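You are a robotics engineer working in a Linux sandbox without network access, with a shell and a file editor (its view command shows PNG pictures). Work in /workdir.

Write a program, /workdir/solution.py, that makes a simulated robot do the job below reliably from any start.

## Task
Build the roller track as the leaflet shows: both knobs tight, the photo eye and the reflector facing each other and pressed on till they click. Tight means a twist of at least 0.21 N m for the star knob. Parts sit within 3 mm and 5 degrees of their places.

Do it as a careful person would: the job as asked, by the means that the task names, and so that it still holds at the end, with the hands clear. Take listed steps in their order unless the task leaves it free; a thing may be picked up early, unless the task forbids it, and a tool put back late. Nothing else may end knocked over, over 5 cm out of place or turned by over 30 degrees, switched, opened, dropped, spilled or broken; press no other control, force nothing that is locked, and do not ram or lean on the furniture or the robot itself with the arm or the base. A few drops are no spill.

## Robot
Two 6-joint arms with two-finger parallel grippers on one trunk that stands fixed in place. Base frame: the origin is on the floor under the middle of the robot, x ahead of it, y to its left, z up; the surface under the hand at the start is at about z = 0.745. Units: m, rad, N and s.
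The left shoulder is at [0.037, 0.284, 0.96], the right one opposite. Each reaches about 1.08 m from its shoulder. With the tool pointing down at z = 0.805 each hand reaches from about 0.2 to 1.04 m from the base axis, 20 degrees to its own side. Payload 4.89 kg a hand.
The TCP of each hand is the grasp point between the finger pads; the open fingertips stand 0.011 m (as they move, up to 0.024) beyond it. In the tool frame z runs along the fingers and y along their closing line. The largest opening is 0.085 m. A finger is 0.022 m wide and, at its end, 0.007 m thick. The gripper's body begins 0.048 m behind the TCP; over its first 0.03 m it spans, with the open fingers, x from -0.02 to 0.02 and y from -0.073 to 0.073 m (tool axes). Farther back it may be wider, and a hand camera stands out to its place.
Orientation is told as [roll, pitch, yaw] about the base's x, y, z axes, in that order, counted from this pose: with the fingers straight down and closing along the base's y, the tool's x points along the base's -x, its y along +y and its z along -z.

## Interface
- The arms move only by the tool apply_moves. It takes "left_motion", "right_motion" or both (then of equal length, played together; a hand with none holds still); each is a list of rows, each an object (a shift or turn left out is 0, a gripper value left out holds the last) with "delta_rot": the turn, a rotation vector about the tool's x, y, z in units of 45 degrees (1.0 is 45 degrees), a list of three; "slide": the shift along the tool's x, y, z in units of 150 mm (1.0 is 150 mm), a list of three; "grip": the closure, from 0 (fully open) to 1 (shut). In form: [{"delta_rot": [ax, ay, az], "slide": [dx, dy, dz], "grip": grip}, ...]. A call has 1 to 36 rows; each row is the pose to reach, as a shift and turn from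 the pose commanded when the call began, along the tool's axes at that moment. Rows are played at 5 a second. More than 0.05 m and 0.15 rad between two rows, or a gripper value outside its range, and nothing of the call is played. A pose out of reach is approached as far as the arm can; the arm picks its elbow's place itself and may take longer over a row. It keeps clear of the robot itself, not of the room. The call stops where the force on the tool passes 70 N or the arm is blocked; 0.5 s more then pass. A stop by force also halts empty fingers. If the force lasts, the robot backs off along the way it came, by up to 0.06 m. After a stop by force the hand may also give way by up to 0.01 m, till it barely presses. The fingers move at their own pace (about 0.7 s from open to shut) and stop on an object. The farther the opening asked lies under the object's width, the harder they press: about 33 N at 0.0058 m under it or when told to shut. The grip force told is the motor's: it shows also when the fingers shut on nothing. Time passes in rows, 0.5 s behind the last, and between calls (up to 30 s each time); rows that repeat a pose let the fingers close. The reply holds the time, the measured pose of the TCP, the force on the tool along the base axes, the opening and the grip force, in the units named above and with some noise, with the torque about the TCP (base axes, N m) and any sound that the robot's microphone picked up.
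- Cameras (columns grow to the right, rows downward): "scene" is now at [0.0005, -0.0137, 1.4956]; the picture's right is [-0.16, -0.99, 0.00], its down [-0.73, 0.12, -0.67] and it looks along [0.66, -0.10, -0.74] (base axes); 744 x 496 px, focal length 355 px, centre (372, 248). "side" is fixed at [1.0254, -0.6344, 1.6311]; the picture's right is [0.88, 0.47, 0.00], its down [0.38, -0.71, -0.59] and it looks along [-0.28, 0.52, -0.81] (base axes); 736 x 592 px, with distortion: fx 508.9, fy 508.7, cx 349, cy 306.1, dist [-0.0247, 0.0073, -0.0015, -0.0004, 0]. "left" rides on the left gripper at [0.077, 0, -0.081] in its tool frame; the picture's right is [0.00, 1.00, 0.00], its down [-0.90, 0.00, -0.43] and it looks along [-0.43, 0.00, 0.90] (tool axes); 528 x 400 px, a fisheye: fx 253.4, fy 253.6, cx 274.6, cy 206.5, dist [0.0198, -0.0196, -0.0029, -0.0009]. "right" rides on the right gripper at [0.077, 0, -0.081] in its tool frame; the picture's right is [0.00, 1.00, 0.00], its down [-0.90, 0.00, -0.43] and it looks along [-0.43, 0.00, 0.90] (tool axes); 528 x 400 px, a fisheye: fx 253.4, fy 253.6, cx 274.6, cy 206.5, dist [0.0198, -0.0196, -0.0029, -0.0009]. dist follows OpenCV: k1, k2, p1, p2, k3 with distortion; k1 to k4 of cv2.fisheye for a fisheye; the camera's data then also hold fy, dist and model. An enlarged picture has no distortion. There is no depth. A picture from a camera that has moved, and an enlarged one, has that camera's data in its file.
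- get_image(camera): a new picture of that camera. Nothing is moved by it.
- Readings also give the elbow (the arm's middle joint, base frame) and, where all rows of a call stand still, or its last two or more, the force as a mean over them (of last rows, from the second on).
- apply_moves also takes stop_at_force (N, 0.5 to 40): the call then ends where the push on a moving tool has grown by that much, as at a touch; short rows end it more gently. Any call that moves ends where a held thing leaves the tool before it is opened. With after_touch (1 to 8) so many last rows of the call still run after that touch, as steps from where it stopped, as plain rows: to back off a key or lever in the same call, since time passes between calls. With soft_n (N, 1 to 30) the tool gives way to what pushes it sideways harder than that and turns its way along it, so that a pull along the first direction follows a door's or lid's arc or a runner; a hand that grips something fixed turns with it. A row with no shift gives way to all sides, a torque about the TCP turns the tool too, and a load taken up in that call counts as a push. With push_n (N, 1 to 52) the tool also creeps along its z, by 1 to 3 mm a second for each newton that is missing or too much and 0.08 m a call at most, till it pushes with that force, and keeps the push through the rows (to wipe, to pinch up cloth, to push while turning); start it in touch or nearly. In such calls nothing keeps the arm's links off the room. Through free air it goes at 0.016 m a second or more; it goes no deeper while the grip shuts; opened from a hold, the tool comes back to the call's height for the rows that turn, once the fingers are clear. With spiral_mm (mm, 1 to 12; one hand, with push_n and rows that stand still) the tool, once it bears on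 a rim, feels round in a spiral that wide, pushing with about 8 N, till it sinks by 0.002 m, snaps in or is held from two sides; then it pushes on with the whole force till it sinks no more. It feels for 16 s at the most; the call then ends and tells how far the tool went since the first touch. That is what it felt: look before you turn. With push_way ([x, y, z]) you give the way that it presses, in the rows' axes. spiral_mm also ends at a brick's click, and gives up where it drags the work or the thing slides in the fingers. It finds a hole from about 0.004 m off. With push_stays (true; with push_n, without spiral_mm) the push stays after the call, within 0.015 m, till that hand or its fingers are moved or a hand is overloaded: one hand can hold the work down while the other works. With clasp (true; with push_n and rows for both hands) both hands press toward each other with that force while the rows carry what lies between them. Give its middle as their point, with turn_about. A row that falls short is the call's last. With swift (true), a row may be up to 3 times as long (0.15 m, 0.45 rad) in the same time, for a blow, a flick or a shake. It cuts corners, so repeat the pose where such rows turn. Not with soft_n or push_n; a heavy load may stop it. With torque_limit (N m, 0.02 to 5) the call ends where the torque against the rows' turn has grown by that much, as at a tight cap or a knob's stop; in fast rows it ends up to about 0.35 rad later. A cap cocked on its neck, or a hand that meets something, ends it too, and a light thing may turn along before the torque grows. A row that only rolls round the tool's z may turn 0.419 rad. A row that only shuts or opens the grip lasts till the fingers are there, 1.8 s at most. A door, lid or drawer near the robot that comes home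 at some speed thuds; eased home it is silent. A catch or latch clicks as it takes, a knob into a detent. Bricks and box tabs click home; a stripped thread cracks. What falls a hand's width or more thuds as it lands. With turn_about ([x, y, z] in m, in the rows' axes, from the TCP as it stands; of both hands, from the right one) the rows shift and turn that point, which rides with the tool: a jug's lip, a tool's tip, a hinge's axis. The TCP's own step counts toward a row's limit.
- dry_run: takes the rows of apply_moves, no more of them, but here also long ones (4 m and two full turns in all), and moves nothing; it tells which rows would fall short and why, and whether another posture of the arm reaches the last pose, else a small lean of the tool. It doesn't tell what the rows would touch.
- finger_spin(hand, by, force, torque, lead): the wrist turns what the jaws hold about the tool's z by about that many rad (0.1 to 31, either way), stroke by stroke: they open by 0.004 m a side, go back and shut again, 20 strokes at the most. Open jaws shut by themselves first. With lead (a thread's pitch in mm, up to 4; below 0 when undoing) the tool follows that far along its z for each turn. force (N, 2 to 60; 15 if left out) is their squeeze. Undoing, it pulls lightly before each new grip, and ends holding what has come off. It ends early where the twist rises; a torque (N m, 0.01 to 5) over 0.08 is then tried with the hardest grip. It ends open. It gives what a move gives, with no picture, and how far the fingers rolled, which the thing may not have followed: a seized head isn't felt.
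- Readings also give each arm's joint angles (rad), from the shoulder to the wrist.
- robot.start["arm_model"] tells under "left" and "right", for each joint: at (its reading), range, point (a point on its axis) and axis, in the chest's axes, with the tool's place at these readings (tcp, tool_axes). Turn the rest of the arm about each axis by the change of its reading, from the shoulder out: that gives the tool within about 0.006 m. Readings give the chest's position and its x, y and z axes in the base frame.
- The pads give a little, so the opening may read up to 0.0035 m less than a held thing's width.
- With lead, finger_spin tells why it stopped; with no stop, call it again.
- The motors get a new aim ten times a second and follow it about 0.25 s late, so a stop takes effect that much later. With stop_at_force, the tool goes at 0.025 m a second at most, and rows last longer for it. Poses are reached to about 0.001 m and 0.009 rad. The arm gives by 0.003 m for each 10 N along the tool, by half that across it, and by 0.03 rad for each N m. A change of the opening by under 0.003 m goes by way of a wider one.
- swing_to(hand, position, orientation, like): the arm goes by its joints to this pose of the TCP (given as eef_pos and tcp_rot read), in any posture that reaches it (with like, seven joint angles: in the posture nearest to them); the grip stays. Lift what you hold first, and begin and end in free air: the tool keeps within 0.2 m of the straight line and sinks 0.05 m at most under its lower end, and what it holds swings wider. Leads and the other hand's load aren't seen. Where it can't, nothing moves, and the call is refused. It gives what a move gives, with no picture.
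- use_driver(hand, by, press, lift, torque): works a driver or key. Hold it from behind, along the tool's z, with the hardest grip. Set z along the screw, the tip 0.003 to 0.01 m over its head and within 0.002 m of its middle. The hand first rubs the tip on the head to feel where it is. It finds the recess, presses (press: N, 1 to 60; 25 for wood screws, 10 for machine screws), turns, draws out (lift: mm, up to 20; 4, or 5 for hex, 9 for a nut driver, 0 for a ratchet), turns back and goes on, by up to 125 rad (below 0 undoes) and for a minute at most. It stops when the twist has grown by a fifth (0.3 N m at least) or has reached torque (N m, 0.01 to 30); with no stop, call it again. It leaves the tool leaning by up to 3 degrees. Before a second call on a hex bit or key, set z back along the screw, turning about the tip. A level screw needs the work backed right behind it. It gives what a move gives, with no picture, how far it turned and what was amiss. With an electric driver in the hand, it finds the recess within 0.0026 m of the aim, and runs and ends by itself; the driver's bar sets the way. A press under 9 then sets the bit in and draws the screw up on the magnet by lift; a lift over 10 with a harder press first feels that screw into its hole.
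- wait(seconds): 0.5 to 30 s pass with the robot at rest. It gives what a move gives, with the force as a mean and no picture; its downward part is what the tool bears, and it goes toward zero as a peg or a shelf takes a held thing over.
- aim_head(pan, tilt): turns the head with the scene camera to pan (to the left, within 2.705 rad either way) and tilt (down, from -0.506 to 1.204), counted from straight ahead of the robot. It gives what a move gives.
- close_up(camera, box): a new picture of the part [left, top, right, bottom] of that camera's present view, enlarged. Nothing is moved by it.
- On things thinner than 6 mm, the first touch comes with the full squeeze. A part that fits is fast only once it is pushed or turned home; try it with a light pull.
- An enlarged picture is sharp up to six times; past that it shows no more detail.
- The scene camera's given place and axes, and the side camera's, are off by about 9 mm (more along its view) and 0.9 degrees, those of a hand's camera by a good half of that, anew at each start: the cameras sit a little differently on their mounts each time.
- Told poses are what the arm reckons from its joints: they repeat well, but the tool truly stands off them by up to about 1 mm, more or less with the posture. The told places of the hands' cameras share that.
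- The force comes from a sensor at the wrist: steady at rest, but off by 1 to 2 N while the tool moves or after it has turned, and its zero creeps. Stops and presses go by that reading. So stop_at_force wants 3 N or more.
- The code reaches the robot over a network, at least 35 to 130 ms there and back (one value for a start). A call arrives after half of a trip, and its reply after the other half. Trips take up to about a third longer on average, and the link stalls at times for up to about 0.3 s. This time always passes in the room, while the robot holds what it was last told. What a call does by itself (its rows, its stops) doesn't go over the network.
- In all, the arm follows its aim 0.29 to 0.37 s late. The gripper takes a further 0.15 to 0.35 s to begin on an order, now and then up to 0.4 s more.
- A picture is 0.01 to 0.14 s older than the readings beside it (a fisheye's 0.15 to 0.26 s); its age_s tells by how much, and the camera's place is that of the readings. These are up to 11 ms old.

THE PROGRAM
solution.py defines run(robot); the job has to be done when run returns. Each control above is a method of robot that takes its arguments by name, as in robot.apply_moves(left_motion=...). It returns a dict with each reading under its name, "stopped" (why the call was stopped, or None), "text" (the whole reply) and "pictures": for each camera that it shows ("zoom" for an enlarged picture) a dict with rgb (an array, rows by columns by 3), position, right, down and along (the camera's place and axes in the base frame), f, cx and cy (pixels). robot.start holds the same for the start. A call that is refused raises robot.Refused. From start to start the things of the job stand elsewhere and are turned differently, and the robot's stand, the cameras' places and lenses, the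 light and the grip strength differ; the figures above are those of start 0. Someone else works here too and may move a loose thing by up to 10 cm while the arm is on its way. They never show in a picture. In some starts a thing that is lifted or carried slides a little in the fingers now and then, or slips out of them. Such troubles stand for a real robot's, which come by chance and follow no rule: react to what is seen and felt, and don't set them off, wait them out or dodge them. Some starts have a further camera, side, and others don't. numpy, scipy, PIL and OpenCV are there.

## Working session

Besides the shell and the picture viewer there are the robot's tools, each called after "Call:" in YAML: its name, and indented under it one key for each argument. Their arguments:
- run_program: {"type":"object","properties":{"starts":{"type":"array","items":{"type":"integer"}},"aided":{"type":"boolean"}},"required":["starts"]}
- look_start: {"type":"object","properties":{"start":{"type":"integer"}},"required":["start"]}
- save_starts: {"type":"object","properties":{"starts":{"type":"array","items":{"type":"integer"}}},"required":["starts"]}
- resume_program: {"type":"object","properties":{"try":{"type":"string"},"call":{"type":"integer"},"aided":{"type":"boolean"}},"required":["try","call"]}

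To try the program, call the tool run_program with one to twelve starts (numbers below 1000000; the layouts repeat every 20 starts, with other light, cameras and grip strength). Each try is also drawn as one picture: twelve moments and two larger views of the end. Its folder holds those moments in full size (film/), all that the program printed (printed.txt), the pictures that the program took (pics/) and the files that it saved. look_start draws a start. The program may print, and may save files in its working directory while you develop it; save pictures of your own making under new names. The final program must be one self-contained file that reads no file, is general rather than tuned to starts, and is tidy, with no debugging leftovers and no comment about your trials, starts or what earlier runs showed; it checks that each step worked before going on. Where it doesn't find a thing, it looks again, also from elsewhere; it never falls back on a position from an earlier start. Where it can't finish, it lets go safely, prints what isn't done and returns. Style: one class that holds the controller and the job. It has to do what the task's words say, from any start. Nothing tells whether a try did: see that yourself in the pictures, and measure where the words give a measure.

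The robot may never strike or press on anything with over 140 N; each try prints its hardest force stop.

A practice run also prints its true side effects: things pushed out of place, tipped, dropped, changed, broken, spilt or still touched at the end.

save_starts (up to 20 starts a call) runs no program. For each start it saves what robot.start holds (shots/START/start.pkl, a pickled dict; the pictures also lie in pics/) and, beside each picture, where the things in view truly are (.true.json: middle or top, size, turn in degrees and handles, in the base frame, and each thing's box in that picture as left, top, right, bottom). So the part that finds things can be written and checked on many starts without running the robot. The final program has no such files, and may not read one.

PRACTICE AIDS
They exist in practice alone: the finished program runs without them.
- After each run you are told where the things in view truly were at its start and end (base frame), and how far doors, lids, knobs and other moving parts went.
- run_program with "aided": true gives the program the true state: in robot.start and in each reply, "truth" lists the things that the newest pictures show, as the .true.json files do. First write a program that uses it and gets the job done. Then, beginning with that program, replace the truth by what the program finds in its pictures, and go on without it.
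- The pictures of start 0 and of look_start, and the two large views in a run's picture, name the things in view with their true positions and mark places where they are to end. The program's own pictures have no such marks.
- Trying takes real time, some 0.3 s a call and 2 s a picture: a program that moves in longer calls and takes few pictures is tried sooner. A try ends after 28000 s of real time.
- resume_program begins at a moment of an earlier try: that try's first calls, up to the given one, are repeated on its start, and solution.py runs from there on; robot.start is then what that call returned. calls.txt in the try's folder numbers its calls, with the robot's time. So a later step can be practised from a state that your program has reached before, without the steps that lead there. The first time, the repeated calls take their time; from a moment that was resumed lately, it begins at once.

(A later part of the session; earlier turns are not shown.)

```bash
cd /workdir && python3 dev/ins.py 013 frame,rail,stop,roller | cut -c1-250
```

```text
start24 ('63', 'r') frame LEFT 42.3 stops [42.3, 42.3, 42.3, 42.3] dxy [0.3, 0.6] d(-0.0 -0.0 0.8)(0.01 0.48 -0.04)m1.36 d(-0.0 -0.0 1.0)(0.05 0.45 -0.05)m1.48
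start24 ('100', 'l') frame LEFT None stops [] dxy None d(-0.4 1.2 0.0)(-0.04 -0.19 0.00)m0.48 d(6.2 0.2 14.3)(0.19 -7.22 -0.48)m0.63
start24 ('132', 'r') frame LEFT None stops [] dxy None d(-0.4 -0.0 0.8)(-0.00 -0.39 -0.05)m1.36 d(-0.4 -0.1 1.0)(-0.02 -0.35 -0.04)m1.46
start27 ('173', 'l') rail LEFT 21.1 stops [21.1] dxy [-0.7, -0.3] d(0.1 -0.4 -0.0)(0.01 0.10 -0.01)m1.39 d(0.0 -0.4 -0.3)(0.04 0.23 -0.01)m1.40
start27 ('198', 'r') rail LEFT 13.1 stops [13.1, 13.1, 13.0, 13.1] dxy [0.6, 0.0] d(0.3 0.2 0.0)(-0.00 -0.14 -0.11)m1.38 d(0.2 0.1 0.3)(-0.03 0.03 -0.08)m1.39
start27 ('208', 'r') rail LEFT 12.6 stops [15.3, 12.6, 12.6, 12.6] dxy [0.2, -0.2] d(0.3 -0.2 0.0)(0.01 -1.79 0.13)m1.28 d(0.8 0.1 -2.7)(-0.01 -3.75 -0.09)m1.38
start28 ('172', 'r') rail LEFT 24.1 stops [24.1] dxy [0.4, -0.4] d(0.3 0.1 -0.0)(-0.00 -0.16 0.27)m1.29 d(0.5 -0.0 -1.6)(-0.00 -0.91 0.34)m1.35
start30 ('46', 'r') frame LEFT 4.5 stops [4.5] dxy [-0.1, -0.4] d(-0.0 0.2 0.6)(-0.00 0.24 -0.11)m1.32 d(-0.0 0.2 0.7)(-0.04 0.26 -0.07)m1.37
start30 ('72', 'r') frame LEFT 62.7 stops [62.7] dxy [-0.4, 0.2] d(0.1 0.1 0.6)(-0.00 0.31 -0.06)m1.29 d(0.0 0.1 0.8)(-0.07 0.33 -0.02)m1.36
start30 ('79', 'r') frame LEFT 57.9 stops [57.9] dxy [-0.4, 0.3] d(0.0 0.0 0.1)(0.00 -0.11 0.02)m1.37 d(0.0 0.0 0.1)(-0.03 -0.11 0.06)m1.37
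start31 ('62', 'r') frame LEFT 63.1 stops [63.1] dxy [0.2, -0.2] d(-0.1 -0.0 0.3)(0.01 0.10 -0.05)m1.36 d(-0.1 -0.0 0.4)(0.04 0.06 -0.05)m1.38
start32 ('63', 'r') frame LEFT 11.1 stops [41.8, 41.4, 17.2, 11.1] dxy [-0.4, -0.3] d(0.4 0.1 0.5)(0.01 0.15 0.09)m1.34 d(0.4 0.1 0.5)(0.02 0.17 0.10)m1.36
start32 ('171', 'l') stop LEFT 32.7 stops [32.7] dxy [-0.1, -0.1] d(-0.1 -0.4 -0.0)(0.05 0.20 -0.06)m1.35 d(-0.4 -0.4 0.0)(0.06 0.45 -0.09)m1.37
start32 ('178', 'l') stop LEFT 32.6 stops [32.6] dxy [-0.2, 0.2] d(-0.1 -0.0 -0.0)(0.01 0.13 -0.00)m1.33 d(-0.3 -0.0 0.0)(0.01 0.30 -0.01)m1.34
start32 ('184', 'l') stop LEFT 32.7 stops [32.7] dxy [-0.1, 0.1] d(-0.1 -0.0 0.0)(-0.01 0.07 0.02)m1.33 d(-0.2 0.0 0.1)(-0.00 0.19 0.03)m1.33
start32 ('287', 'l') rail LEFT 28.4 stops [28.4] dxy [0.0, -0.3] d(-0.1 -0.2 0.0)(0.00 0.46 -0.22)m1.39 d(-0.1 -0.3 -0.0)(0.01 0.55 -0.24)m1.39
start32 ('296', 'l') rail LEFT 20.8 stops [20.8] dxy [-0.6, -0.2] d(-0.0 -0.0 0.0)(-0.00 0.04 -0.04)m1.38 d(0.0 -0.0 0.4)(-0.01 -0.15 -0.03)m1.39
start34 ('46', 'r') frame LEFT 3.4 stops [3.4] dxy [0.1, 0.4] d(-0.1 0.1 0.1)(-0.01 0.21 -0.05)m1.27 d(-0.1 0.1 0.2)(0.05 0.21 -0.05)m1.23
start34 ('165', 'l') roller LEFT 23.3 stops [23.3] dxy [0.0, 0.0] d(-0.2 0.2 0.1)(-0.00 0.29 -0.19)m1.07 d(-0.4 0.2 -0.0)(0.05 0.59 -0.21)m1.12
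start34 ('172', 'l') roller LEFT 23.2 stops [23.2] dxy [0.0, 0.0] d(-0.3 -0.0 -0.1)(0.00 -0.34 -0.12)m1.11 d(-0.2 -0.0 -0.1)(0.00 -0.58 -0.13)m1.14
start34 ('177', 'l') roller LEFT 22.7 stops [22.7] dxy [0.0, 0.0] d(-0.0 -0.0 -0.1)(0.01 -0.22 -0.00)m1.12 d(0.1 -0.0 0.1)(0.04 -0.42 -0.01)m1.14
start34 ('249', 'r') roller LEFT 23.2 stops [23.2] dxy [0.0, 0.0] d(-0.2 -0.1 0.0)(0.02 -0.27 -0.04)m0.93 d(0.9 0.1 -1.2)(-0.01 -1.35 -0.11)m1.07
start34 ('254', 'r') roller LEFT 23.1 stops [23.1] dxy [0.0, 0.0] d(0.1 0.0 -0.0)(-0.00 0.16 0.02)m1.06 d(-0.0 0.0 0.1)(0.01 0.29 0.02)m1.06
start34 ('259', 'r') roller LEFT 23.0 stops [23.0] dxy [0.0, 0.0] d(0.0 0.0 -0.0)(-0.00 0.15 -0.00)m1.10 d(-0.1 0.0 0.1)(-0.02 0.29 0.01)m1.11
start34 ('297', 'r') roller LEFT 23.0 stops [23.0] dxy [0.0, 0.0] d(-0.3 -0.0 0.3)(0.01 0.29 0.05)m0.92 d(0.8 -0.0 1.7)(0.01 -0.48 0.02)m1.09
start34 ('303', 'r') roller LEFT 22.6 stops [22.6] dxy [0.0, 0.0] d(-0.1 -0.0 -0.0)(0.00 -0.22 0.05)m1.09 d(-0.0 0.0 0.1)(0.04 -0.38 0.02)m1.10
start34 ('308', 'r') roller LEFT 23.0 stops [23.0] dxy [0.0, 0.0] d(-0.0 0.0 -0.0)(0.00 -0.26 -0.02)m1.07 d(0.1 0.0 0.2)(0.01 -0.49 -0.04)m1.09
```

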